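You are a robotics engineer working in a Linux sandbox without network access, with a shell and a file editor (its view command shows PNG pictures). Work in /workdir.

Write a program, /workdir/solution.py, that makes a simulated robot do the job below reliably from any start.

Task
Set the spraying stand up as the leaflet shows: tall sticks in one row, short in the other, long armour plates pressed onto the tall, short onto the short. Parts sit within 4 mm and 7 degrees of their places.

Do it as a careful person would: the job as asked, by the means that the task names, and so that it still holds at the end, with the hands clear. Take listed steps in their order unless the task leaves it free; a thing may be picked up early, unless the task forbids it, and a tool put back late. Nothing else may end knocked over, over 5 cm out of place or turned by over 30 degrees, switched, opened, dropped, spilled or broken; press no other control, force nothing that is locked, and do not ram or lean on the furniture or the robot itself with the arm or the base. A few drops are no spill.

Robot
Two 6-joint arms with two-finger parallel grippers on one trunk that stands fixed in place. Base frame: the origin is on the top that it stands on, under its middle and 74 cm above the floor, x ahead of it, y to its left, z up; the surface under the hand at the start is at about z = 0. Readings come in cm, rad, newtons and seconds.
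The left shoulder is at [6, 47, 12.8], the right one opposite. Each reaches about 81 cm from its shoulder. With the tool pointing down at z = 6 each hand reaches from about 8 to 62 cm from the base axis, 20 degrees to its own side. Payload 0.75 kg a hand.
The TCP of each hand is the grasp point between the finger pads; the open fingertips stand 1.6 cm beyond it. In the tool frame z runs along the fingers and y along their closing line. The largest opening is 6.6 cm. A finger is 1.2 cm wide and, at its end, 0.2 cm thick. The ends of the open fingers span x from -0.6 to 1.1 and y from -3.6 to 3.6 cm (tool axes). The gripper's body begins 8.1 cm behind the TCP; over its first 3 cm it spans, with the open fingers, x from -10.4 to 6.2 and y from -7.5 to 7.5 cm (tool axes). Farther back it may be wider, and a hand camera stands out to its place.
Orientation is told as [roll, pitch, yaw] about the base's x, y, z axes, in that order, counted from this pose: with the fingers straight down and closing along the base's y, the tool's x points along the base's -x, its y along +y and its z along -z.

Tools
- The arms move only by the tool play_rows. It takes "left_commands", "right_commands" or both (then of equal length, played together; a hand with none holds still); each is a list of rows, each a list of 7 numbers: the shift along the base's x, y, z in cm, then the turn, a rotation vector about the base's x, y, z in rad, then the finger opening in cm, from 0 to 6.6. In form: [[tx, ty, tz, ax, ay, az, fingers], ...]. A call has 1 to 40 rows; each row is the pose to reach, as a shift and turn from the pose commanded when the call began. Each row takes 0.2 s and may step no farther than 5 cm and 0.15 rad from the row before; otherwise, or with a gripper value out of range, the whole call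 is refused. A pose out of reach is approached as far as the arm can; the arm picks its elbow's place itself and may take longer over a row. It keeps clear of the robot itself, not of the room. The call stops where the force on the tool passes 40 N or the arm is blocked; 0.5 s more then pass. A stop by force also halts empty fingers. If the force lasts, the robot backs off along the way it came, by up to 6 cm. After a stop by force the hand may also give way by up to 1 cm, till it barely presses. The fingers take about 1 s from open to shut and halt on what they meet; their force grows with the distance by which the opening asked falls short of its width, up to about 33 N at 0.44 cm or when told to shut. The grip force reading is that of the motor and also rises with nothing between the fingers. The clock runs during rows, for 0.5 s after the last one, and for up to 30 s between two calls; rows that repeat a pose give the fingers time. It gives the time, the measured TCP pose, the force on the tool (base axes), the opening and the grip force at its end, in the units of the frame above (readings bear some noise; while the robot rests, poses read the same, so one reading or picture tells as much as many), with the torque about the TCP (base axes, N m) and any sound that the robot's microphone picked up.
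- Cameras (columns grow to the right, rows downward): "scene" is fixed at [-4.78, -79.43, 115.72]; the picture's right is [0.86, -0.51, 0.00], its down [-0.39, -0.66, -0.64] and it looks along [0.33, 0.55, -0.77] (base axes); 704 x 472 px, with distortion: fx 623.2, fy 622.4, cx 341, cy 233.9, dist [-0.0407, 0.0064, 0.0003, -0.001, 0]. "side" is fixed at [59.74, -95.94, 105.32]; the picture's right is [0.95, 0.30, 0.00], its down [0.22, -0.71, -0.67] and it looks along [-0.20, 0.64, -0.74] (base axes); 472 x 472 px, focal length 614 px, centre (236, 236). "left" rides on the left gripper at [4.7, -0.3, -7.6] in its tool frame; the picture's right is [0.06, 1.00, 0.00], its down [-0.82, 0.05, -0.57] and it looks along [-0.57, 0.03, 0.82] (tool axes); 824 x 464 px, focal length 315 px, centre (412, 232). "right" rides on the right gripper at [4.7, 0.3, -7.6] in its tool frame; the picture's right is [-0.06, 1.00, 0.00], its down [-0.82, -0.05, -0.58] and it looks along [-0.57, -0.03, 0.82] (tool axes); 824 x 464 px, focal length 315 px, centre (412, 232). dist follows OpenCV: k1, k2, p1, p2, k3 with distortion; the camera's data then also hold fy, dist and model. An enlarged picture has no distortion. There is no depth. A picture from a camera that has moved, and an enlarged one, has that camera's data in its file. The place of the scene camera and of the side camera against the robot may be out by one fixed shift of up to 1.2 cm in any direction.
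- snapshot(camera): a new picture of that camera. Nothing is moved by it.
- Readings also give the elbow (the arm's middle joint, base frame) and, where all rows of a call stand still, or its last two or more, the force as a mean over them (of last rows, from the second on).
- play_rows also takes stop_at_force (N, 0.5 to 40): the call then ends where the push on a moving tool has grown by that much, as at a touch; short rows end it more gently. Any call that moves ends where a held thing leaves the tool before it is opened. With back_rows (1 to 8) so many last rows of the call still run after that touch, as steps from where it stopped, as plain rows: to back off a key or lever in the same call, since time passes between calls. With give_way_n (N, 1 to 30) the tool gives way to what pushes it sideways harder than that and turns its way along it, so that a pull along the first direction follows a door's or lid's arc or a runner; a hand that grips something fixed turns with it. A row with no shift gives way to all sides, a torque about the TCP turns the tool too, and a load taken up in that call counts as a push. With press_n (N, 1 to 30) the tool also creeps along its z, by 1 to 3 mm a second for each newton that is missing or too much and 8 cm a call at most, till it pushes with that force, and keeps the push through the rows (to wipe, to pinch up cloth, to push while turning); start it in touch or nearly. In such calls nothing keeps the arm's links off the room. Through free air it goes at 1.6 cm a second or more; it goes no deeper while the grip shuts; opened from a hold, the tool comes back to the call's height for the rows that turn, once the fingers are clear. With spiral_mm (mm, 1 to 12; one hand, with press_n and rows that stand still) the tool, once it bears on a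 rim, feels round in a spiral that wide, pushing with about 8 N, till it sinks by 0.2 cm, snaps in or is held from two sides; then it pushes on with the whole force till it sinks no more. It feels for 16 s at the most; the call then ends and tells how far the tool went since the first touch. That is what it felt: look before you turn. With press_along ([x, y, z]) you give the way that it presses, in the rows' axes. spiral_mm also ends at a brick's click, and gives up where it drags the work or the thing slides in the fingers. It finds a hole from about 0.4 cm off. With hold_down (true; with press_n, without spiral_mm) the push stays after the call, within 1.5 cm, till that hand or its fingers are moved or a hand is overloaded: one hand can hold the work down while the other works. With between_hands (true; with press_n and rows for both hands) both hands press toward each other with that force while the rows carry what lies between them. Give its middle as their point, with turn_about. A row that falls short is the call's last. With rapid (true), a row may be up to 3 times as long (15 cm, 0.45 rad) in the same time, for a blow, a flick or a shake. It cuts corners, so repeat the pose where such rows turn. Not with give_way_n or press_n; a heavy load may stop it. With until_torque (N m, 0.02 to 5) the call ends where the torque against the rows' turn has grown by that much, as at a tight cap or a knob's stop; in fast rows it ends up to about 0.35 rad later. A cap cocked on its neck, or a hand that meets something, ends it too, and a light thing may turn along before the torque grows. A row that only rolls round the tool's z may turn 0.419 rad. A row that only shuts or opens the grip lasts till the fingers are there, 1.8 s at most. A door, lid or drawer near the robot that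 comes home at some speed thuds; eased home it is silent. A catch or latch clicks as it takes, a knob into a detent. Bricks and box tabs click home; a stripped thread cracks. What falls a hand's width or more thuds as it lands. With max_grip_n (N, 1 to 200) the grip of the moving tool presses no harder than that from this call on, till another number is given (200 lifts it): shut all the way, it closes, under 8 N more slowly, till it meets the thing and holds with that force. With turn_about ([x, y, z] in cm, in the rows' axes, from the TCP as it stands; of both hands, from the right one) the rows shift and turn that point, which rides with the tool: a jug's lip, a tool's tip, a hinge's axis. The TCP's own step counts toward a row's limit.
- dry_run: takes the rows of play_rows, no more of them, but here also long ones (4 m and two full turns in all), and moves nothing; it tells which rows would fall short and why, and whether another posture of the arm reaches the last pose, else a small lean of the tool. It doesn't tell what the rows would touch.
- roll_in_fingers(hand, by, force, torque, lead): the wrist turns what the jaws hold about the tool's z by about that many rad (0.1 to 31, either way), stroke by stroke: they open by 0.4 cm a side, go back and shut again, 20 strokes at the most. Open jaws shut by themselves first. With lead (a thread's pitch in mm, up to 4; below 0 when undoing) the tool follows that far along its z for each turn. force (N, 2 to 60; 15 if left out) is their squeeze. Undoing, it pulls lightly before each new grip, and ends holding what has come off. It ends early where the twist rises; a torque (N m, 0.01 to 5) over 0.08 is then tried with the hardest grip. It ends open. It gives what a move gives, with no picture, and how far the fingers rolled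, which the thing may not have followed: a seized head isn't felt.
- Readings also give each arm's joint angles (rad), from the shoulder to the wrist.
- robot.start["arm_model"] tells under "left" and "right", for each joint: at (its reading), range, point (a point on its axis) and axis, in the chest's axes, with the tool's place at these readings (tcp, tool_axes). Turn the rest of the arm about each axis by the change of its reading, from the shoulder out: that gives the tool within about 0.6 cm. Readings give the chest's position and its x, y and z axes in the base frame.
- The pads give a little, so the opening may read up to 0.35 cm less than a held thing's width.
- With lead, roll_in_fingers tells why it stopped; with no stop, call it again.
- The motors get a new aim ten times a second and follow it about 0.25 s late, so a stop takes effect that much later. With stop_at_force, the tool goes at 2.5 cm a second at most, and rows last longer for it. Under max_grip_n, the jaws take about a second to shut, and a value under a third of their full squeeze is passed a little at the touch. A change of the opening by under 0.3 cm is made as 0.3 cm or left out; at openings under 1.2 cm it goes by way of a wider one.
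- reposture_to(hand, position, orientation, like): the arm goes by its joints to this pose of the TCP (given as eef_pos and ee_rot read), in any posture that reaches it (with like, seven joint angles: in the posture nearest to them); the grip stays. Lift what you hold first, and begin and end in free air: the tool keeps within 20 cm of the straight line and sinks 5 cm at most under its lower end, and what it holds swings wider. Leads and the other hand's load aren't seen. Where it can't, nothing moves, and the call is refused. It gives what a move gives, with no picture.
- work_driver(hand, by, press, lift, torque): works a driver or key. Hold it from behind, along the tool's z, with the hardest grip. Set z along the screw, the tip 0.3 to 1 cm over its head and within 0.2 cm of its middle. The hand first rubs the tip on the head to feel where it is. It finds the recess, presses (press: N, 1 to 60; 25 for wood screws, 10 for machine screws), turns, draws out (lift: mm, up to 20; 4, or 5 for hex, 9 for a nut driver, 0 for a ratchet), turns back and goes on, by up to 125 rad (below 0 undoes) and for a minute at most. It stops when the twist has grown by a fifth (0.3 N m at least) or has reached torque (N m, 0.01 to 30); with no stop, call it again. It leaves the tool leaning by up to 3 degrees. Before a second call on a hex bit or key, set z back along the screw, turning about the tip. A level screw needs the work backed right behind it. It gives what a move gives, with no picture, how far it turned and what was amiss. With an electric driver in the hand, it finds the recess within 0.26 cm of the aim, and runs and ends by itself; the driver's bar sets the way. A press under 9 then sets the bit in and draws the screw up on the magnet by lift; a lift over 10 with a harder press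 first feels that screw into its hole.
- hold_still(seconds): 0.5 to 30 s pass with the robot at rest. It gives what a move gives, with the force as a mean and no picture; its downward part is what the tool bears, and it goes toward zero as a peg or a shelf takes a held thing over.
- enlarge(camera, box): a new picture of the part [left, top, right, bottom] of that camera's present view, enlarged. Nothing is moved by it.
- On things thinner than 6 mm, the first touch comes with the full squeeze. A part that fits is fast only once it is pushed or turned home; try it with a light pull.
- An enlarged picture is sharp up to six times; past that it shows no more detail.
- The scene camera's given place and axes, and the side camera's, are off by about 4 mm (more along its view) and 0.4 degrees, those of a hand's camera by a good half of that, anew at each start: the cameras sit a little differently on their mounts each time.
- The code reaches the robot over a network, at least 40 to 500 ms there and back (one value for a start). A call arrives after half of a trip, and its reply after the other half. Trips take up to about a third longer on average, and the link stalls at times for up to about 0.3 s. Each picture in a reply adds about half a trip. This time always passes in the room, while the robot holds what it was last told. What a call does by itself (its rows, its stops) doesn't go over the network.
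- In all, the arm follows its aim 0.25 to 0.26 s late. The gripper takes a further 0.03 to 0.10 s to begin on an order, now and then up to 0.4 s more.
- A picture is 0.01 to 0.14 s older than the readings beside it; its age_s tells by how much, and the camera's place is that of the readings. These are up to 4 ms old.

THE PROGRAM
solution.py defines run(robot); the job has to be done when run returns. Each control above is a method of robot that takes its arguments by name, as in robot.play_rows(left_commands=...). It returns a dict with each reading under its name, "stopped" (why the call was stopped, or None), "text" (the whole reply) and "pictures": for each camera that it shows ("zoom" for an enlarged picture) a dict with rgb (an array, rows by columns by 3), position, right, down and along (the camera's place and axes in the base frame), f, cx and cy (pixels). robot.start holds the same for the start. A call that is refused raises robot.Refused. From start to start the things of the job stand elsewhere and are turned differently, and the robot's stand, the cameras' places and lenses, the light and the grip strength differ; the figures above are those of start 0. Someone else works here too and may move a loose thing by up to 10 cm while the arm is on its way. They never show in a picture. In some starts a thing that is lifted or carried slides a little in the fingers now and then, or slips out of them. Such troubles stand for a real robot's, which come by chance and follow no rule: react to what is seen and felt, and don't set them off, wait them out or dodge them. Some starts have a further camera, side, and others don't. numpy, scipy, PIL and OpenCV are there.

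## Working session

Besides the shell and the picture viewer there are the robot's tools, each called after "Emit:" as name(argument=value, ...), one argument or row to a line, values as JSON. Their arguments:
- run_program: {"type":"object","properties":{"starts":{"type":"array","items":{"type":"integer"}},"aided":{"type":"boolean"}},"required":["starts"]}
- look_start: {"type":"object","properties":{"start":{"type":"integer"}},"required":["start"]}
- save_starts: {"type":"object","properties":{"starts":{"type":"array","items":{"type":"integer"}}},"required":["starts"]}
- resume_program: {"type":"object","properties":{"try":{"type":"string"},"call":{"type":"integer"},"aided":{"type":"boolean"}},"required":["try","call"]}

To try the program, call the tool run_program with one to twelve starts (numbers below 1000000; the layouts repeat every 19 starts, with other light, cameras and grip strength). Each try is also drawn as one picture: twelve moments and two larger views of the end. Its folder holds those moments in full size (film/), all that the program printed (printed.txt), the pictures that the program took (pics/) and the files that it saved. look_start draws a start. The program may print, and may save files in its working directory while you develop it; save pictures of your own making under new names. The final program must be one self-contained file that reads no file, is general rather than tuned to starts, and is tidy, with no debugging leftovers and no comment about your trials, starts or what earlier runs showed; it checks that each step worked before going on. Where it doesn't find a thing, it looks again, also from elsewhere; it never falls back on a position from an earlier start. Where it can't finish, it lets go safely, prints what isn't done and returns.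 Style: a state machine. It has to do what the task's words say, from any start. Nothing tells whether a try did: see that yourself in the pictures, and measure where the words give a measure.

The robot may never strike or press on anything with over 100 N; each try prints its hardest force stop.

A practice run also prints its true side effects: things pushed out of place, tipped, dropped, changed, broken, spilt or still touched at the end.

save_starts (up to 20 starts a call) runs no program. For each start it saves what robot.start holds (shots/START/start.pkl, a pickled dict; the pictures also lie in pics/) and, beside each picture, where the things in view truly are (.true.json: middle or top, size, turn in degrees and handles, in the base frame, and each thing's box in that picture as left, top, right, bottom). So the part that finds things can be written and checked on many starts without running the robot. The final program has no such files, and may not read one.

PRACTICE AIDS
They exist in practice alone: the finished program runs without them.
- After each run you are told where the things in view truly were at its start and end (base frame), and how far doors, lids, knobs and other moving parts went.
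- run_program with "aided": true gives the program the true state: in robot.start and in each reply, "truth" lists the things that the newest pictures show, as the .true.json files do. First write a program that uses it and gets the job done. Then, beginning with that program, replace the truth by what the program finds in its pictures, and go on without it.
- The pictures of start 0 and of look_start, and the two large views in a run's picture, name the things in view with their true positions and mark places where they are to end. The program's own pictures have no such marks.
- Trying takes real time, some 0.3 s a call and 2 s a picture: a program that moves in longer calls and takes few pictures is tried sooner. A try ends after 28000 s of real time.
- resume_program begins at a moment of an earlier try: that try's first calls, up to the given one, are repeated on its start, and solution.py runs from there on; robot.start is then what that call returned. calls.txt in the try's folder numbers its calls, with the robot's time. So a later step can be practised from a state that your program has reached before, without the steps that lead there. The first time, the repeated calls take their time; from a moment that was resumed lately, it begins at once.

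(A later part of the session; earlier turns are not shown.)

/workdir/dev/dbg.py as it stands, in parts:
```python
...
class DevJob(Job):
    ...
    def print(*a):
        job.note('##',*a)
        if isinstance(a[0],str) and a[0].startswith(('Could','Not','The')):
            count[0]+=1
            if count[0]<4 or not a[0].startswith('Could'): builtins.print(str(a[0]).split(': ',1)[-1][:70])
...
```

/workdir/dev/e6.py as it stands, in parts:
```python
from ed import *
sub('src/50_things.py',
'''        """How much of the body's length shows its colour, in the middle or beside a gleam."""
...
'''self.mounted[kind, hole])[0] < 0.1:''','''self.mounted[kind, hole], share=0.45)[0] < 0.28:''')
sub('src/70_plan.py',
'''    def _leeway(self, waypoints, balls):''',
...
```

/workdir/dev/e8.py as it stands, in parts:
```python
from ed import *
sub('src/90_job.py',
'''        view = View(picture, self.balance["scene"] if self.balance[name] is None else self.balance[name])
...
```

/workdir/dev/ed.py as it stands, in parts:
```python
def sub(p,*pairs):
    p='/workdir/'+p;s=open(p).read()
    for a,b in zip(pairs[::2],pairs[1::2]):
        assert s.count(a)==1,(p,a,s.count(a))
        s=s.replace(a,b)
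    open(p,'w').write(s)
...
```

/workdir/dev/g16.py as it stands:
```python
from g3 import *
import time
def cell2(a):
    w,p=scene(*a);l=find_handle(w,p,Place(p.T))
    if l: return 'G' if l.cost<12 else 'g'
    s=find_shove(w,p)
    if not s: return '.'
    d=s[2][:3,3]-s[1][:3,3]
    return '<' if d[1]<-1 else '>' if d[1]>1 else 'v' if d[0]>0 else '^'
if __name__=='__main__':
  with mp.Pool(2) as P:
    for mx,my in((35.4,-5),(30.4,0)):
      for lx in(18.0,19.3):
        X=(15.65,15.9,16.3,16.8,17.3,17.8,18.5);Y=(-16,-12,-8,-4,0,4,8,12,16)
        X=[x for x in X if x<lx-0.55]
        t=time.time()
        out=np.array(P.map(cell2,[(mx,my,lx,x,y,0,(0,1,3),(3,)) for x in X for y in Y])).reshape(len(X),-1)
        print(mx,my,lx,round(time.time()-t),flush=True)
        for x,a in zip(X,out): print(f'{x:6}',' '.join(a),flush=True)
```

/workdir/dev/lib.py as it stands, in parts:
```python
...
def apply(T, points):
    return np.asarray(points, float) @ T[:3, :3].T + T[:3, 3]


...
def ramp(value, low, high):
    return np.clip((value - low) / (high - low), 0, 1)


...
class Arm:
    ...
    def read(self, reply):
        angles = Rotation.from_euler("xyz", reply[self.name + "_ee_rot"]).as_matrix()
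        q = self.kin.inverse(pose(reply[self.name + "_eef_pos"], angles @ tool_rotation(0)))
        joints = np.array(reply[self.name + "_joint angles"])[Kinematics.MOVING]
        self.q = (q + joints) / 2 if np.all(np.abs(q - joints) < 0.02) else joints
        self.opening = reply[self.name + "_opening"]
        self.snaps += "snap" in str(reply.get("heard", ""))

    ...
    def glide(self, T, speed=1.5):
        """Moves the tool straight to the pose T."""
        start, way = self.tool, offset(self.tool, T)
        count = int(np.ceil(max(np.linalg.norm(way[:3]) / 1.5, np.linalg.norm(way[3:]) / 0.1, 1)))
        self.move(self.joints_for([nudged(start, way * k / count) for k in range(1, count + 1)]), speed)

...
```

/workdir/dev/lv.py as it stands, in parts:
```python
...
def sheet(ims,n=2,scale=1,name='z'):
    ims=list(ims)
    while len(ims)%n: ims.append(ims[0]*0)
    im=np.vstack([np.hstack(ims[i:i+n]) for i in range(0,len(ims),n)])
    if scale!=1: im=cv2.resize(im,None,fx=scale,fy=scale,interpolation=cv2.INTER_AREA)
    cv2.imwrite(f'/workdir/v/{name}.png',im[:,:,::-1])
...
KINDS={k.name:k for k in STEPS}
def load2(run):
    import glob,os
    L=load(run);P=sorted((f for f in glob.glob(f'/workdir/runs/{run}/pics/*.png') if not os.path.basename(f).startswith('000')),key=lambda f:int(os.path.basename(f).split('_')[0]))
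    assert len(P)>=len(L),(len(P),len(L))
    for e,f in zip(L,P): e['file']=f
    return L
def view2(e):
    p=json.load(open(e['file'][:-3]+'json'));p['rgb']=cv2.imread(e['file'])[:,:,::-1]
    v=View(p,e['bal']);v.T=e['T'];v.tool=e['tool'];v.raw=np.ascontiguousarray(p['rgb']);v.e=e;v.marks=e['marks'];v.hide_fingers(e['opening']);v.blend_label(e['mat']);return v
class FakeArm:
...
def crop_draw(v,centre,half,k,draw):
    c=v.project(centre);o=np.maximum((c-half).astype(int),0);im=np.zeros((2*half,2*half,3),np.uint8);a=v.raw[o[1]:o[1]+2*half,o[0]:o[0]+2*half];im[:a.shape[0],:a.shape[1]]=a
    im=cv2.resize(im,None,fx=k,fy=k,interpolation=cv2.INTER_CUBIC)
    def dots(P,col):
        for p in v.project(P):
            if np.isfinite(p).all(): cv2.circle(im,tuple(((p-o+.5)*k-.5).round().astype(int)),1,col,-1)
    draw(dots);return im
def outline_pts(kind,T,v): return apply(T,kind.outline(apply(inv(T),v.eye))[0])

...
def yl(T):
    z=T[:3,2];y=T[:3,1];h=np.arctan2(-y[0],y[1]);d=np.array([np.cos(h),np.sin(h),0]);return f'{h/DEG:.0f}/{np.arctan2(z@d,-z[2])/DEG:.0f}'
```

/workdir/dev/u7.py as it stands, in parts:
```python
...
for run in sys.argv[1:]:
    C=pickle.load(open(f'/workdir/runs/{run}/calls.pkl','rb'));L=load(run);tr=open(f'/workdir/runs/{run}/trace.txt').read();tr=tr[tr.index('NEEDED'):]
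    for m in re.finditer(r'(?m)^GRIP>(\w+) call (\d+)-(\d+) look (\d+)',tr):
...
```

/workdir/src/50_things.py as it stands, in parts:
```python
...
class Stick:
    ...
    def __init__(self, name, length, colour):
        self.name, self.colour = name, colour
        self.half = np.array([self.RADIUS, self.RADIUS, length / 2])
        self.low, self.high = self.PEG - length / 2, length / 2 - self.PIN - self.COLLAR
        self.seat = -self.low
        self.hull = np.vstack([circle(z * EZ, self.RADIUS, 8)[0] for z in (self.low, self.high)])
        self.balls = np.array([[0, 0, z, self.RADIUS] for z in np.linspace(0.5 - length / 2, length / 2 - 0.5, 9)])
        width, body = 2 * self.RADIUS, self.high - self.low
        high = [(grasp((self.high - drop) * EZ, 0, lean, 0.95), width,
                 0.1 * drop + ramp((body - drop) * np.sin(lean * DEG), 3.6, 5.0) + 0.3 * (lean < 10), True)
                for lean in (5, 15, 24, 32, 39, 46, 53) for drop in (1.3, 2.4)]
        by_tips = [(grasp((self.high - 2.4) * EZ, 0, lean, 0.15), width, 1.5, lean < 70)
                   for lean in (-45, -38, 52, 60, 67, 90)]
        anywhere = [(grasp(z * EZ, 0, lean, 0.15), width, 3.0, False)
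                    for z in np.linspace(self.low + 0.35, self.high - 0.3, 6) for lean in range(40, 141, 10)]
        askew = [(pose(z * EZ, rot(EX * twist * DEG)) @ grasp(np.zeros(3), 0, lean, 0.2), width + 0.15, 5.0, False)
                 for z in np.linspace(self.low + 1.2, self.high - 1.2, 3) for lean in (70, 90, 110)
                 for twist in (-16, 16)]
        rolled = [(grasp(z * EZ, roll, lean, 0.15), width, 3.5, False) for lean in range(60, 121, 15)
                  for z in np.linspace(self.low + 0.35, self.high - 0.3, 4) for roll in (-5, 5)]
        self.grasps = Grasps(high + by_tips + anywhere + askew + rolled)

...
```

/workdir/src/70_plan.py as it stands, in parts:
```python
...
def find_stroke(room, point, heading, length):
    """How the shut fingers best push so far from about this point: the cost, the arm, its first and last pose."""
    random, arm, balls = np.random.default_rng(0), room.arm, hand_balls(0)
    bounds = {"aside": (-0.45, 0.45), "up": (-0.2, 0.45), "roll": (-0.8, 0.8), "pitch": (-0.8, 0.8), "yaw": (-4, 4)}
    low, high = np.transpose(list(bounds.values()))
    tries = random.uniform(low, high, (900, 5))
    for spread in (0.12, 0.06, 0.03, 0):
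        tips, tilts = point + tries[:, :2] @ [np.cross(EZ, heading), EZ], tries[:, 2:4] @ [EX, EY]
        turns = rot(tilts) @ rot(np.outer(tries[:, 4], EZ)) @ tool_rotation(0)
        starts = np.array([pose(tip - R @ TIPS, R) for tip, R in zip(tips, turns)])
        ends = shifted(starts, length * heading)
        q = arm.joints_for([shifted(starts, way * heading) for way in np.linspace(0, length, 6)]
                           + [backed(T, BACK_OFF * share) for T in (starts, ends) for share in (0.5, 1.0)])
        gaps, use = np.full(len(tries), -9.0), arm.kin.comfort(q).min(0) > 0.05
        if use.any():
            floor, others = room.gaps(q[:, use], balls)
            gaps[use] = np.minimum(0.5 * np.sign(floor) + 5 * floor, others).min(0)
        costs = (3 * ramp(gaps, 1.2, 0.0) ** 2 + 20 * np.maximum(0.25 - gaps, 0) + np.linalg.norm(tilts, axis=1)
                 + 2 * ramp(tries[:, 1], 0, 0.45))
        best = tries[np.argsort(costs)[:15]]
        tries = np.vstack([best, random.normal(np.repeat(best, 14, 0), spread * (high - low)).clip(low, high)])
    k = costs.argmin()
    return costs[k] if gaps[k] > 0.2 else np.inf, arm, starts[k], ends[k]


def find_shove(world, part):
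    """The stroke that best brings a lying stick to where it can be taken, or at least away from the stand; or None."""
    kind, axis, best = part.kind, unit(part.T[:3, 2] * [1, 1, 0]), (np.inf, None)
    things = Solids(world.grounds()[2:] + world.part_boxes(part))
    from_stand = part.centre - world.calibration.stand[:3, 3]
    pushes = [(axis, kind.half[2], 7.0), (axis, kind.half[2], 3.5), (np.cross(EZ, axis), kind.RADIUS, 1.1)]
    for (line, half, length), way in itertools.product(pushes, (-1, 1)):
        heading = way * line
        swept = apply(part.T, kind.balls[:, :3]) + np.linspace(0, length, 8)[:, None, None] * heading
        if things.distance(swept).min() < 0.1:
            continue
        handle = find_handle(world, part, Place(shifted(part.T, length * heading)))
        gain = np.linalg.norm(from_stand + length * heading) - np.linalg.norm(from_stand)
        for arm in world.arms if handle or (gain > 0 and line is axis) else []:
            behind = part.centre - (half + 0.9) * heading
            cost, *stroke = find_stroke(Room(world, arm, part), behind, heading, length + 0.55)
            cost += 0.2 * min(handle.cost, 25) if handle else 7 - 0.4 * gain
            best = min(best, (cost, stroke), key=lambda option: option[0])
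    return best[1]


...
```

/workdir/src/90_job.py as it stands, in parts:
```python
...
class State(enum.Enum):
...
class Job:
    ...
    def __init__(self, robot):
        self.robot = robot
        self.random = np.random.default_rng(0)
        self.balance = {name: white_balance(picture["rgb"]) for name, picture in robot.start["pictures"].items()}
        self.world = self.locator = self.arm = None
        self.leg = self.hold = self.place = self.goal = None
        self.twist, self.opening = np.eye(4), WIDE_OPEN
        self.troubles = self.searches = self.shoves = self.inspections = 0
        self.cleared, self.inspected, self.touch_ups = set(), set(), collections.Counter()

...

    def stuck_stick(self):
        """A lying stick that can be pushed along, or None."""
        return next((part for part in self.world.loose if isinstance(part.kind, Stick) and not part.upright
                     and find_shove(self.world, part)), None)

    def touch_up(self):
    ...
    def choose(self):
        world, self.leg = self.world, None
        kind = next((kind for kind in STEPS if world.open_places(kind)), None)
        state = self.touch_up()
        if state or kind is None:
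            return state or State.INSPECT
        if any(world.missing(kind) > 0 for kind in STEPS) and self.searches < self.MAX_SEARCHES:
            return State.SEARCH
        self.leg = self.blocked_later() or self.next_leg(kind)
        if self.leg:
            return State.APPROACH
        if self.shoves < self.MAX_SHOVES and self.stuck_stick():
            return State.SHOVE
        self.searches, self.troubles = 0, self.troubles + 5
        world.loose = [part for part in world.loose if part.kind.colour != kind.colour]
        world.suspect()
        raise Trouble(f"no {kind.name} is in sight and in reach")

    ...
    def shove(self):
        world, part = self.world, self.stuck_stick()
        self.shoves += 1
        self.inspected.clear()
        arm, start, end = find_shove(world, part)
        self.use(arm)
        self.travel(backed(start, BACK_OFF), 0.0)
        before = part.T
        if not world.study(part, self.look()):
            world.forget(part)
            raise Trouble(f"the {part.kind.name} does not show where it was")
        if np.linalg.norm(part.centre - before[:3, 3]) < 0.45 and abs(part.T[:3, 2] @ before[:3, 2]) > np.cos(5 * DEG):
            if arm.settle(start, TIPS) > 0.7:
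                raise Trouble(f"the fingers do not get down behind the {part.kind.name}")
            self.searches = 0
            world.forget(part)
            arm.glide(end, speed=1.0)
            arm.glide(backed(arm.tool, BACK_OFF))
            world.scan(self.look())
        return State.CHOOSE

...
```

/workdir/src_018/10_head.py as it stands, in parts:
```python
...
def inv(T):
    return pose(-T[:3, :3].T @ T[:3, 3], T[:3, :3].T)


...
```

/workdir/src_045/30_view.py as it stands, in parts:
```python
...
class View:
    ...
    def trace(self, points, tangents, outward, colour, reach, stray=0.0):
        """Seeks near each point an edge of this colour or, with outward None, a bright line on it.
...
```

View /workdir/v/z.png

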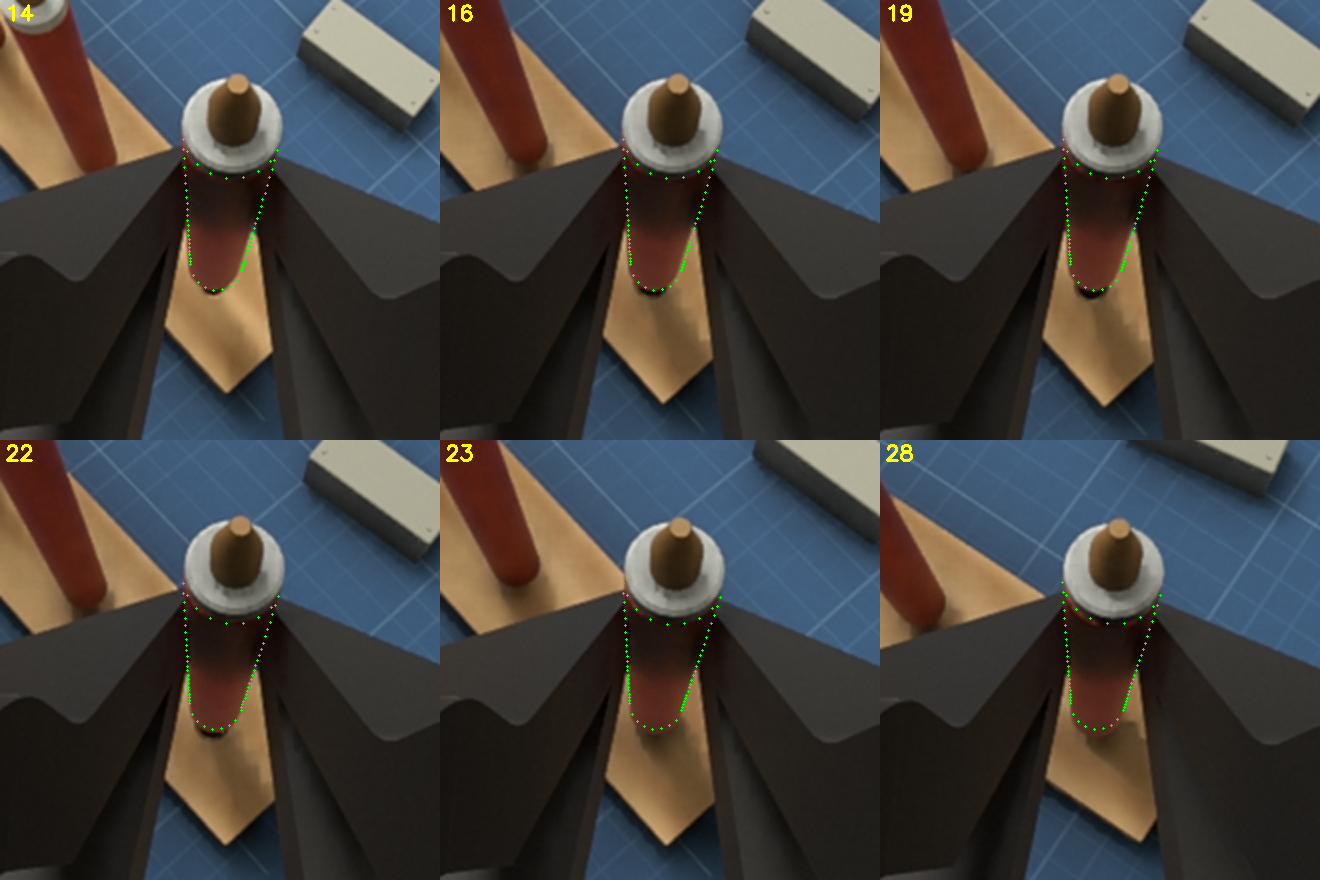

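```bash
cd /workdir && sed -n 1,135p src/30_view.py; grep -c "does not show in the fingers" runs/04[1-6]*/trace.txt | grep -v ":0"
```

```text
# ---------------------------------------------------------------- pictures

# Log colour ratios (red / green, blue / green), counted from the plates' grey.
CHROMA = {"mat": (-0.375, 0.40), "wood": (0.195, -0.28), "grey": (0.0, 0.0),
          "red": (0.96, -0.19), "yellow": (0.33, -1.10)}


def log_colours(rgb):
    logs = np.log(cv2.GaussianBlur(rgb.astype(np.float32), (0, 0), 0.8) + 4)
    return np.dstack([logs[..., 0] - logs[..., 1], logs[..., 2] - logs[..., 1], logs[..., 1]])


def white_balance(rgb):
    """A camera's colour cast and exposure, from the blue of the mat."""
    logs = log_colours(rgb)
    blue = (logs[..., 1] - logs[..., 0] > 0.35) & (logs[..., 2] > np.log(45))
    if blue.mean() < 0.01:
        return None
    return (np.median(logs[blue], 0) - [*CHROMA["mat"], 0]).astype(np.float32)


def sample(image, pixels):
    """Bilinear values of an image at an array of pixel positions; bytes count from 0 to 1."""
    flat = np.nan_to_num(pixels.reshape(-1, 2), nan=-9.0).clip(-9, 9999).astype(np.float32)
    padded = np.pad(flat, ((0, -len(flat) % 512 + 512), (0, 0))).reshape(-1, 512, 2)
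    values = cv2.remap(image, padded, None, cv2.INTER_LINEAR) / np.float32(255 if image.dtype == np.uint8 else 1)
    return values.reshape((-1,) + image.shape[2:])[:len(flat)].reshape(pixels.shape[:-1] + image.shape[2:])


def grown(mask, pixels):
    kernel = np.ones((2 * abs(pixels) + 1,) * 2, np.uint8)
    return cv2.dilate(mask, kernel) if pixels > 0 else cv2.erode(mask, kernel)


class View:
    """One picture, with its camera's pose T and its pixels sorted by colour."""

    def __init__(self, picture, balance):
        self.T = camera_pose(picture)
        self.f, self.centre = picture["f"], np.array([picture["cx"], picture["cy"]]) - PIXEL_CENTRE
        rgb = np.ascontiguousarray(picture["rgb"])
        if "dist" in picture:
            given = np.array([[self.f, 0, self.centre[0]], [0, picture["fy"], self.centre[1]], [0, 0, 1]])
            plain = np.array([[self.f, 0, self.centre[0]], [0, self.f, self.centre[1]], [0, 0, 1]])
            rgb = cv2.undistort(rgb, given, np.array(picture["dist"], float), None, plain)
        self.rgb = (cv2.GaussianBlur(rgb.astype(np.float32), (0, 0), 0.6) * 256).astype(np.uint16)
        logs = log_colours(rgb) - balance
        a, b, light = cv2.split(logs)
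        lit, shade, red = ramp(light, -1.5, -1.1), ramp(light, -0.8, -1.3), self.rgb[..., 0] / np.float32(256)
        unclipped = a + ramp(red, 225, 245) * np.maximum(-0.8 * b - a, 0)
        grey = (ramp(b - unclipped, -0.33, -0.21) * ramp(b - a, 0.42, 0.26) * ramp(np.abs(unclipped + b), 0.3, 0.2)
                * ramp(light, -0.75, -0.45))
        masks = {
            "mat": ramp(b - a, 0.38, 0.55) * lit,
            "wood": ramp(np.hypot(unclipped - 0.22, b + 0.32), 0.24, 0.16) * lit,
            "grey": grey,
            "white": grey * ramp(light, -0.1, 0.2),
            "cream": np.max([ramp(a - b, 0.04, 0.09), ramp(red, 249, 254), ramp(light, 0.82, 0.88)], 0),
            "dark": ramp(light, -0.6, -0.8),
            "red": ramp(a + 0.1 * shade, 0.45, 0.65) * ramp(a + b, 0.15, 0.35),
            "yellow": ramp(-b, 0.52, 0.66) * ramp(-b - a, 0.2, 0.34),
            "free": np.pad(np.ones(np.array(a.shape) - 4), 2),
        }
        self.masks = {name: (mask * 255).astype(np.uint8) for name, mask in masks.items()}
        self.tool, self.marks = None, 0

    @property
    def eye(self):
        return self.T[:3, 3]

    def blank(self):
        return np.zeros_like(self.masks["free"])

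    def silhouette(self, points, image=None):
        """Paints the convex hull of these points, as far as they lie before the camera."""
        image = self.blank() if image is None else image
        pixels = self.project(points)
        pixels = pixels[np.isfinite(pixels).all(1)]
        if len(pixels) > 2:
            cv2.fillConvexPoly(image, cv2.convexHull(pixels.round().astype(np.int32)), 255)
        return image

    def hide_fingers(self, opening):
        """Masks out the fingers and, in the lower corners, their carriage."""
        cover = self.blank()
        for side in (-1, 1):
            self.silhouette(apply(self.tool, finger_corners(opening, side)), cover)
        near = grown(cover, 10) * (self.masks["dark"] > 127)
        height, width = cover.shape
        near[int(0.65 * height):, :width // 5] = near[int(0.65 * height):, -width // 5:] = 255
        self.masks["free"] = np.pad(~grown(grown(cover, -5) | near, 1)[2:-2, 2:-2], 2)

    def blend_label(self, mat):
        """Counts the mat's cream label, with its letters, as mat; a plate that lies on it stays grey."""
        corners = apply(mat, LABEL)
        paper = grown(self.silhouette(corners), 1) & self.masks["free"] & self.masks["cream"] > 127
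        size = int(min(0.22 * self.scale_at(corners.mean(0)), 8)) + 1
        paper = grown(grown(paper.astype(np.uint8), size + 1), -size) > 0
        self.masks["grey"][paper], self.masks["mat"][paper] = 0, 255

    def cropped(self, centre, radius):
        """The part of the view that shows this ball, or None."""
        depth = (centre - self.eye) @ self.T[:3, 2]
        if depth < 2:
            return None
        pixel, size = self.project(centre), np.array(self.rgb.shape[1::-1])
        reach = radius * self.f * np.linalg.norm(centre - self.eye) / depth ** 2 + 12
        low, high = (np.clip(pixel + sign * reach, 0, size).astype(int) for sign in (-1, 1))
        if np.any(high - low < 12):
            return None
        crop, window = copy.copy(self), np.s_[low[1]:high[1], low[0]:high[0]]
        crop.centre, crop.rgb = self.centre - low, self.rgb[window].copy()
        crop.masks = {name: mask[window].copy() for name, mask in self.masks.items()}
        return crop

    def pixel_grid(self, step):
        height, width = self.rgb.shape[:2]
        return np.stack(np.meshgrid(np.arange(0, width, step), np.arange(0, height, step)), -1)

    def scale_at(self, point):
        """Pixels for each cm."""
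        return self.f / max((point - self.eye) @ self.T[:3, 2], 1.0)

    def project(self, points):
        local = (np.asarray(points, float) - self.eye) @ self.T[:3, :3]
        depth = np.where(local[..., 2:] > 0.5, local[..., 2:], np.nan)
        return local[..., :2] / depth * self.f + self.centre

    def rays(self, pixels):
        xy = (np.asarray(pixels, float) - self.centre) / self.f
        return np.concatenate([xy, np.ones(xy.shape[:-1] + (1,))], -1) @ self.T[:3, :3].T

    def on_level(self, pixels, z):
        rays = self.rays(pixels)
        return self.eye + rays * (z - self.eye[2]) / np.minimum(rays[..., 2:], -1e-3)
runs/044_start172/trace.txt:9
runs/044_start177/trace.txt:9
runs/044_start179/trace.txt:9
runs/046_start9/trace.txt:14
```

```bash
cd /workdir && sed -n 135,229p src/30_view.py; cd dev; python3 - <<'E'
from lv import *
ims=[]
for run in ('044_start172','044_start177','044_start179'):
    L=load2(run);T=open(f'/workdir/runs/{run}/trace.txt').read().split('\n')
    idx=[int(T[k+1].split('look ')[1].split()[0])-1 for k,l in enumerate(T) if 'does not show in the fingers' in l]
    print(run,idx,[yl(L[i]['tool']) for i in idx])
    for i in (idx[0],idx[-1]):
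        e=L[i];v=view2(e);P=e['tool']@e['hold'][1];k=KINDS[e['hold'][0]]
        def d(dots): dots(outline_pts(k,P,v),(0,255,0))
        im=crop_draw(v,apply(P,[0,0,0.]),110,2,d);cv2.putText(im,run[-3:]+' '+str(i),(5,20),0,0.7,(255,255,0),2);ims.append(im)
sheet(ims,3)
E
```

```text
        return self.eye + rays * (z - self.eye[2]) / np.minimum(rays[..., 2:], -1e-3)

    def colour_at(self, name, points):
        return sample(self.masks[name], self.project(points))

    def shows(self, points):
        return self.colour_at("free", points) > 0.99

    def _normals(self, points, outward, tangents):
        """Pixels of edge points, and the edges' directions and normals there."""
        pixels = self.project(points)
        along = unit(self.project(points + 0.01 * tangents) - pixels)
        normals = along[:, ::-1] * [1, -1]
        if outward is not None:
            normals *= np.sign(np.sum((self.project(points + 0.01 * outward) - pixels) * normals, 1))[:, None]
        return pixels, along, normals

    def gradient(self, points, normals):
        """Pixels moved along the normals for each cm that the points are shifted."""
        local = (points - self.eye) @ self.T[:3, :3]
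        rows = np.c_[normals, -np.sum(normals * local[:, :2], 1) / local[:, 2]]
        return (rows * self.f / local[:, 2:]) @ self.T[:3, :3].T

    def contrast(self, points, tangents, reach):
        """How plainly, from 0 to 1, the picture has an edge within reach of each point."""
        pixels, _, normals = self._normals(points, None, tangents)
        line = pixels[:, None] + np.arange(-reach - 1.5, reach + 1.6, 0.5)[:, None] * normals[:, None]
        logs = np.log(sample(self.rgb, line) / 256 + 12)
        return ramp(np.linalg.norm(logs[:, 6:] - logs[:, :-6], axis=2).max(1), 0.1, 0.35)

    def trace(self, points, tangents, outward, colour, reach, stray=0.0):
        """Seeks near each point an edge of this colour or, with outward None, a bright line on it.

        An edge of any other colour counts by the share stray.
        Returns which points found one, their normals and the pixels where they found it.
        """
        pixels, along, normals = self._normals(points, outward, tangents)
        steps = np.arange(-reach - 3, reach + 3.01, 0.5)
        line = pixels[:, None] + steps[:, None] * normals[:, None]
        free = sample(self.masks["free"], line)
        mask = sample(self.masks[colour], line)
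        profile = sum(sample(self.rgb, line + s * along[:, None]) for s in (-1.5, 0, 1.5)) / (3 * 256)
        inner, outer = np.roll(mask, 5, 1), np.roll(mask, -5, 1)
        if outward is None:
            logs = np.log(profile[..., 0] + profile[..., 1] + 10)
            strength = (gaussian_filter1d(logs, 1.5, 1) - gaussian_filter1d(logs, 5.0, 1)) / 0.012
            gate = inner * outer
        else:
            strength = np.linalg.norm(gaussian_filter1d(profile, 1.5, 1, order=1), axis=2) / 2.0
            gate = np.maximum(np.maximum(inner, np.roll(mask, 3, 1)) * (1 - 0.7 * outer), stray)
            strength = strength ** 0.5
        peaks = (strength >= np.roll(strength, 1, 1)) & (strength > np.roll(strength, -1, 1))
        score = strength * gate * peaks * np.roll(free, 4, 1) * np.roll(free, -4, 1)
        score = np.nan_to_num(score * (np.abs(steps) <= reach) * (1 - 0.35 * (steps / reach) ** 2))
        best = np.clip(score.argmax(1), 1, len(steps) - 2)
        index = np.arange(len(points))
        before, top, after = (strength[index, best + k] for k in (-1, 0, 1))
        fine = np.clip((after - before) / np.maximum(2 * (2 * top - before - after), 1e-6), -0.5, 0.5)
        found = score[index, best] > 0.8
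        return found, normals[found], (pixels + (steps[best] + 0.5 * fine)[:, None] * normals)[found]


def steepness(eye, points):
    """From 0 to 1, how well these points are seen from above."""
    return ramp(unit(eye - points)[..., 2], 0.25, 0.75)


def robust_weights(residuals, scale):
    return 1 / (1 + (residuals / scale) ** 2) ** 2


def segment(a, b, step):
    """Evenly spread points on a line, and its direction at each."""
    a, b = np.asarray(a, float), np.asarray(b, float)
    count = max(1, round(np.linalg.norm(b - a) / step))
    points = a + ((np.arange(count) + 0.5) / count)[:, None] * (b - a)
    return points, np.tile(unit(b - a), (count, 1))


def circle(centre, radius, count):
    """Points on a level circle, with its tangents and outward directions."""
    angles = np.arange(count) * 2 * np.pi / count
    outward = np.c_[np.cos(angles), np.sin(angles), np.zeros(count)]
    return centre + radius * outward, np.cross(EZ, outward), outward


def compass(count):
    """Evenly spread directions in a plane."""
    return circle(np.zeros(3), 1, count)[0][:, :2]


def stacked(pieces):
    return [np.concatenate(column) for column in zip(*pieces)]


044_start172 [159, 162, 165, 168, 171, 174, 177, 180, 183] ['-179/-38', '-179/-39', '-180/-40', '-180/-40', '-180/-40', '-180/-40', '61/-42', '60/-39', '60/-39']
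044_start177 [152, 155, 158, 161, 164, 167, 170, 173, 176] ['180/-39', '-180/-39', '-180/-39', '180/-38', '180/-39', '180/-39', '-0/-38', '-45/-38', '-45/-38']
044_start179 [136, 139, 142, 145, 148, 151, 154, 157, 160] ['-179/-38', '-180/-38', '-179/-38', '-179/-38', '-179/-38', '-179/-38', '61/-39', '60/-37', '60/-37']
```

View /workdir/v/z.png

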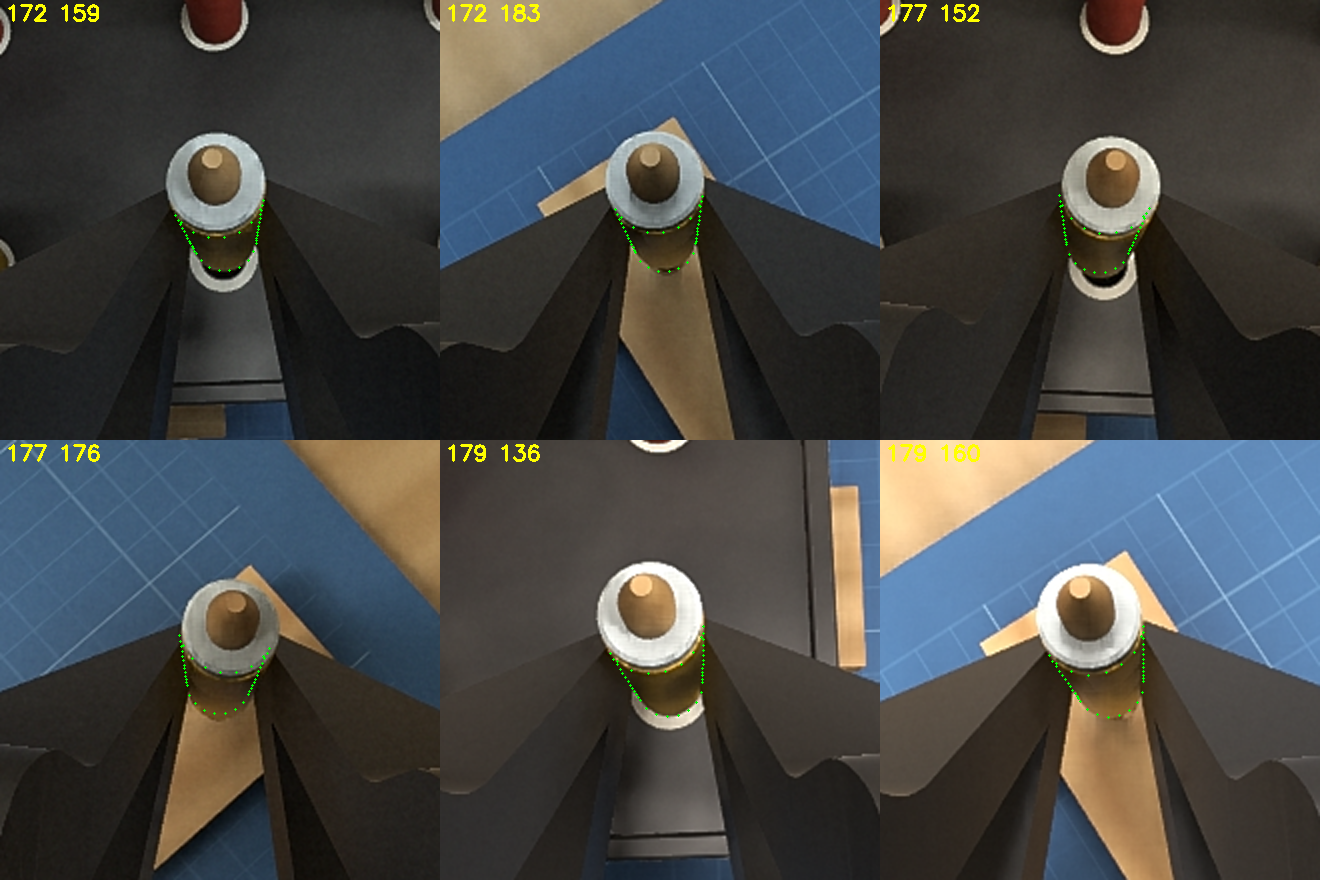

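```bash
cd /workdir/dev && python3 - <<'E'
from ed import sub
sub('src/50_things.py','width, 1.5, lean < 70)','width, 1.5, 0 < lean < 70)')
E
python3 - <<'E'
from lv import *
for run,lo in(('046_start15',38),('046_start7',39)):
  L=load2(run)
  for i,e in enumerate(L[lo:lo+36],lo):
    S=inv(e['mat']);p=[T for k,T in e['loose'] if k=='tall stick']
    tr=[(np.round(np.array(t['centre'])-[35.35,-5*(run=='046_start15'),0],1),t['tilt'],t['yaw']) for t in e['truth'] or [] if 'tall' in t['name'] and t['tilt']>40]
    print(i,e['state'][:6],e['file'].split('/')[-1][:3],e['arm'][0],apply(S,e['tool'][:3,3]).round(1),yl(e['tool']),[(apply(S,T[:3,3]).round(1),T[:2,2].round(2)) for T in p],tr)
    if e['state']=='CARRY': break
  print((S@e['leaflet'])[:3,3])
E
```

```text
38 CHECK 162 l [ 7.3 -0.2 12.7] -60/31 [(array([16.2,  6.1,  0.6]), array([0.02, 1.  ]))] [(array([16.2,  5.9,  0.6]), 90, -1.0)]
39 SHOVE 166 l [14.9  9.2  8. ] 165/-3 [(array([16.2,  6.1,  0.6]), array([0.02, 1.  ]))] [(array([16.2,  5.9,  0.6]), 90, -1.0)]
40 SHOVE 172 l [16.   9.2  5.7] 166/-5 [] [(array([18.2,  5.9,  0.6]), 90, 179.0)]
41 SHOVE 177 r [16.5 -2.1  5.5] 33/17 [(array([18.2,  6. ,  0.6]), array([0.02, 1.  ]))] [(array([18.2,  5.9,  0.6]), 90, 179.0)]
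42 SHOVE 186 r [16.5  1.8  5.1] 33/16 [] [(array([18.4,  8.1,  0.6]), 90, 174.0)]
43 SEARCH 189 r [ 3.1 -5.2 17.8] 148/4 [] [(array([18.4,  8.1,  0.6]), 90, 174.0)]
44 SEARCH 194 l [ 8.8 11.4 11.5] 62/-7 [] [(array([18.4,  8.1,  0.6]), 90, 174.0)]
45 SHOVE 198 l [17.2 16.4  6.8] -62/20 [(array([18.3,  8.2,  0.6]), array([0.09, 1.  ]))] [(array([18.4,  8.1,  0.6]), 90, 174.0)]
46 SHOVE 203 l [16.9 11.9  6.3] -61/21 [] [(array([18.4,  7.4,  0.6]), 90, 175.0)]
47 SEARCH 205 l [ 7.8 18.7 15.8] 19/16 [] [(array([18.4,  7.4,  0.6]), 90, 175.0)]
48 SHOVE 208 l [16.7 17.   6.4] -36/28 [(array([18.2,  7.5,  0.6]), array([0.05, 1.  ]))] [(array([18.4,  7.4,  0.6]), 90, 175.0)]
49 SHOVE 214 l [16.4  9.3  5.3] -36/27 [] [(array([18.5,  1.5,  0.6]), 90, 176.0)]
50 SEARCH 216 l [-2.9 11.2 19.7] -28/16 [] [(array([18.5,  1.5,  0.6]), 90, 176.0)]
51 SEARCH 219 l [12.  20.6 15.4] 13/-2 [] [(array([18.5,  1.5,  0.6]), 90, 176.0)]
52 SHOVE 223 r [17.2 -5.6  6.4] 128/10 [(array([18.4,  1.7,  0.6]), array([0.05, 1.  ]))] [(array([18.5,  1.5,  0.6]), 90, 176.0)]
53 SHOVE 230 r [17.2 -1.8  6.2] 129/9 [] [(array([18.4,  3.4,  0.6]), 90, 179.0)]
54 SEARCH 232 r [ 9.4 -2.7 17.9] 116/18 [] [(array([18.4,  3.4,  0.6]), 90, 179.0)]
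55 SHOVE 235 r [16.8 -5.6  6.4] 135/18 [(array([18.2,  3.4,  0.6]), array([0.01, 1.  ]))] [(array([18.4,  3.4,  0.6]), 90, 179.0)]
56 SHOVE 245 r [17.2  2.3  6.1] 135/17 [] [(array([18.2,  3.9,  0.6]), 90, 179.0)]
57 SHOVE 249 l [16.2 12.4  5.8] 52/-7 [(array([18. ,  3.9,  0.6]), array([0.02, 1.  ]))] [(array([18.2,  3.9,  0.6]), 90, 179.0)]
58 SHOVE 254 l [16.4  7.8  5.7] 52/-8 [] [(array([18.2,  2.5,  0.6]), 90, 169.0)]
59 SHOVE 258 r [16.2 -5.7  5.9] 129/18 [(array([18.1,  2.6,  0.6]), array([0.21, 0.98]))] [(array([18.2,  2.5,  0.6]), 90, 169.0)]
60 RECOVE 260 r [16.2 -5.7  6. ] 128/18 [] [(array([18.2,  2.5,  0.6]), 90, 169.0)]
61 SEARCH 262 r [11.3 -9.1 19.4] 172/-9 [] [(array([18.2,  2.5,  0.6]), 90, 169.0)]
62 SHOVE 265 r [15.8 -6.   6.4] 128/16 [(array([18. ,  2.6,  0.6]), array([0.2 , 0.98]))] [(array([18.2,  2.5,  0.6]), 90, 169.0)]
63 RECOVE 267 r [15.8 -6.   6.2] 128/16 [] [(array([18.2,  2.5,  0.6]), 90, 169.0)]
64 SEARCH 270 r [ 7.8 -8.  18.7] -4/3 [] [(array([18.2,  2.5,  0.6]), 90, 169.0)]
65 SEARCH 272 r [-4.2 -3.8 19.2] -26/11 [] [(array([18.2,  2.5,  0.6]), 90, 169.0)]
66 SEARCH 275 l [-2.5  7.2 18. ] -15/11 [] [(array([18.2,  2.5,  0.6]), 90, 169.0)]
67 SHOVE 279 r [16.  -5.3  6. ] 130/15 [(array([17.8,  2.6,  0.6]), array([0.23, 0.97]))] [(array([18.2,  2.5,  0.6]), 90, 169.0)]
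68 SHOVE 287 r [16.8 -1.   6.2] 129/14 [] [(array([18. ,  4.2,  0.6]), 90, -8.0)]
69 APPROA 289 r [17.   0.2  7.1] 67/18 [(array([17.9,  4.3,  0.6]), array([0.12, 0.99]))] [(array([18. ,  4.2,  0.6]), 90, -8.0)]
70 RECOVE 291 r [16.9  0.3  7.1] 67/18 [] [(array([18. ,  4.2,  0.6]), 90, -8.0)]
71 APPROA 293 r [17.   0.3  6.2] 66/20 [(array([18. ,  4.3,  0.6]), array([0.14, 0.99]))] [(array([18. ,  4.2,  0.6]), 90, -8.0)]
72 GRIP 295 r [17.5  1.3  5. ] 66/21 [(array([18. ,  4.3,  0.6]), array([0.14, 0.99]))] [(array([18. ,  4.2,  0.6]), 90, -8.0)]
73 RECOVE 298 r [16.7  0.1  7.9] 66/20 [(array([18. ,  4.3,  0.6]), array([0.14, 0.99]))] [(array([18. ,  4.2,  0.6]), 90, -8.0)]
[18.67 -1.67  0.  ]
39 CHECK 170 l [ 8.1 -0.3 13. ] -75/24 [(array([18.4,  3.1,  0.6]), array([-0.01,  1.  ]))] [(array([18.4,  3. ,  0.6]), 90, -180.0)]
40 SHOVE 173 l [17.3  0.9  7.6] -30/27 [(array([18.4,  3.1,  0.6]), array([-0.01,  1.  ]))] [(array([18.4,  3. ,  0.6]), 90, -180.0)]
41 SHOVE 182 l [17.2  8.4  6.5] -30/25 [] [(array([18.9,  4.2,  0.6]), 90, 178.0)]
42 SEARCH 184 l [ 2.9  8.  14.8] -43/-8 [] [(array([18.9,  4.2,  0.6]), 90, 178.0)]
43 SHOVE 187 l [16.9  2.1  5.6] -34/23 [(array([18.8,  4.4,  0.6]), array([0.04, 1.  ]))] [(array([18.9,  4.2,  0.6]), 90, 178.0)]
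44 RECOVE 196 l [17.5  0.7  5.8] -35/26 [(array([18.8,  4.4,  0.6]), array([0.03, 1.  ]))] [(array([15.8,  4.4,  0.6]), 90, 178.0)]
45 SEARCH 199 l [10.2 10.1 17.7] -35/1 [] [(array([15.8,  4.4,  0.6]), 90, 178.0)]
46 SHOVE 203 l [14.5  8.   6.9] 159/1 [(array([15.7,  4.5,  0.6]), array([0.02, 1.  ]))] [(array([15.8,  4.4,  0.6]), 90, 178.0)]
47 SHOVE 208 l [16.7  7.6  6.9] 158/-3 [] [(array([16.2,  4.4,  0.6]), 90, 178.0)]
48 SHOVE 211 l [14.7  7.8  7. ] 159/-7 [(array([16.1,  4.5,  0.6]), array([0.03, 1.  ]))] [(array([16.2,  4.4,  0.6]), 90, 178.0)]
49 SHOVE 217 l [16.4  7.8  5.9] 160/-5 [] [(array([17.5,  4.3,  0.6]), 90, -2.0)]
50 APPROA 222 l [17.1  9.1  7.3] 103/-21 [(array([17.5,  4.5,  0.6]), array([0.03, 1.  ]))] [(array([17.5,  4.3,  0.6]), 90, -2.0)]
51 GRIP 224 l [17.3  8.4  3.9] 104/-20 [(array([17.5,  4.5,  0.6]), array([0.03, 1.  ]))] [(array([17.5,  4.3,  0.6]), 90, -2.0)]
52 CARRY 236 l [17.4  8.2  5. ] 104/-20 [] [(array([18.2,  5.1,  3.8]), 90, 13.0)]
[18.67 -0.33  0.  ]
```

```bash
cd /workdir/dev && python3 - <<'E'
from ed import sub
sub('src/70_plan.py','''                 + 2 * ramp(tries[:, 1], 0, 0.45))''','''                 + np.abs(tries[:, 0]) + 2 * ramp(tries[:, 1], 0, 0.45))''',
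'''            cost += 0.2 * min(handle.cost, 25) if handle else 7 - 0.4 * gain
''','''            cost += min(0.3 * handle.cost if handle else np.inf, 8 - 0.4 * gain)
''')
sub('src/90_job.py','''    def stuck_stick(self):
        """A lying stick that can be pushed along, or None."""
        return next((part for part in self.world.loose if isinstance(part.kind, Stick) and not part.upright
                     and find_shove(self.world, part)), None)
''','''    def next_stroke(self):
        """A lying stick that can be pushed along, the arm for it and its first and last pose; or None."""
        lying = [part for part in self.world.loose if isinstance(part.kind, Stick) and not part.upright]
        return next(((part, *stroke) for part in lying for stroke in [find_shove(self.world, part)] if stroke), None)
''','''        if self.shoves < self.MAX_SHOVES and self.stuck_stick():
            return State.SHOVE
''','''        self.stroke = self.next_stroke() if self.shoves < self.MAX_SHOVES else None
        if self.stroke:
            return State.SHOVE
''','''        world, part = self.world, self.stuck_stick()
        self.shoves += 1
        self.inspected.clear()
        arm, start, end = find_shove(world, part)
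''','''        world, (part, arm, start, end) = self.world, self.stroke
        self.shoves += 1
        self.inspected.clear()
''','arm.glide(end, speed=1.0)','arm.glide(end, speed=0.3)','self.leg = self.hold = self.place = self.goal = None','self.leg = self.stroke = self.hold = self.place = self.goal = None')
E
cd /workdir && sed -i 's/s.g=np.random.default_rng(int(abs(robot.start\[.left_eef_pos.\]\[0\])\*1000/s.g=np.random.default_rng(7+int(abs(robot.start["left_eef_pos"][0])*1000/' dev/fault3.py && dev/build.sh dev/dbg.py dev/fault3.py && cd dev && timeout 560 python3 g16.py
```

```text
35.4 -5 18.0 118
 15.65 v v v < > > v v v
  15.9 v v v < > > v v v
  16.3 < < < < > > > > >
  16.8 G G G < g g G G G
  17.3 g g g < g g g g g
35.4 -5 19.3 117
 15.65 v v v v > > v v v
  15.9 v v v v > > v v v
  16.3 v v v v > > v v v
  16.8 G G G G g g G G G
  17.3 G G G G G g G G G
  17.8 G G G G g g G G G
  18.5 g g g g g > g g g
30.4 0 18.0 139
 15.65 v v v v v v v v v
  15.9 v v v v v v > v v
  16.3 < < < < > > > > >
  16.8 G G G G G G G G G
  17.3 g g g g g g g g g
30.4 0 19.3 145
 15.65 v v v v v v v v v
  15.9 v v v v v v v v v
  16.3 v v v v v v v v v
  16.8 G G G G G G G G G
  17.3 G G G G G G G G G
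  17.8 G G G G G G G G G
  18.5 g g g g g g g g g
```

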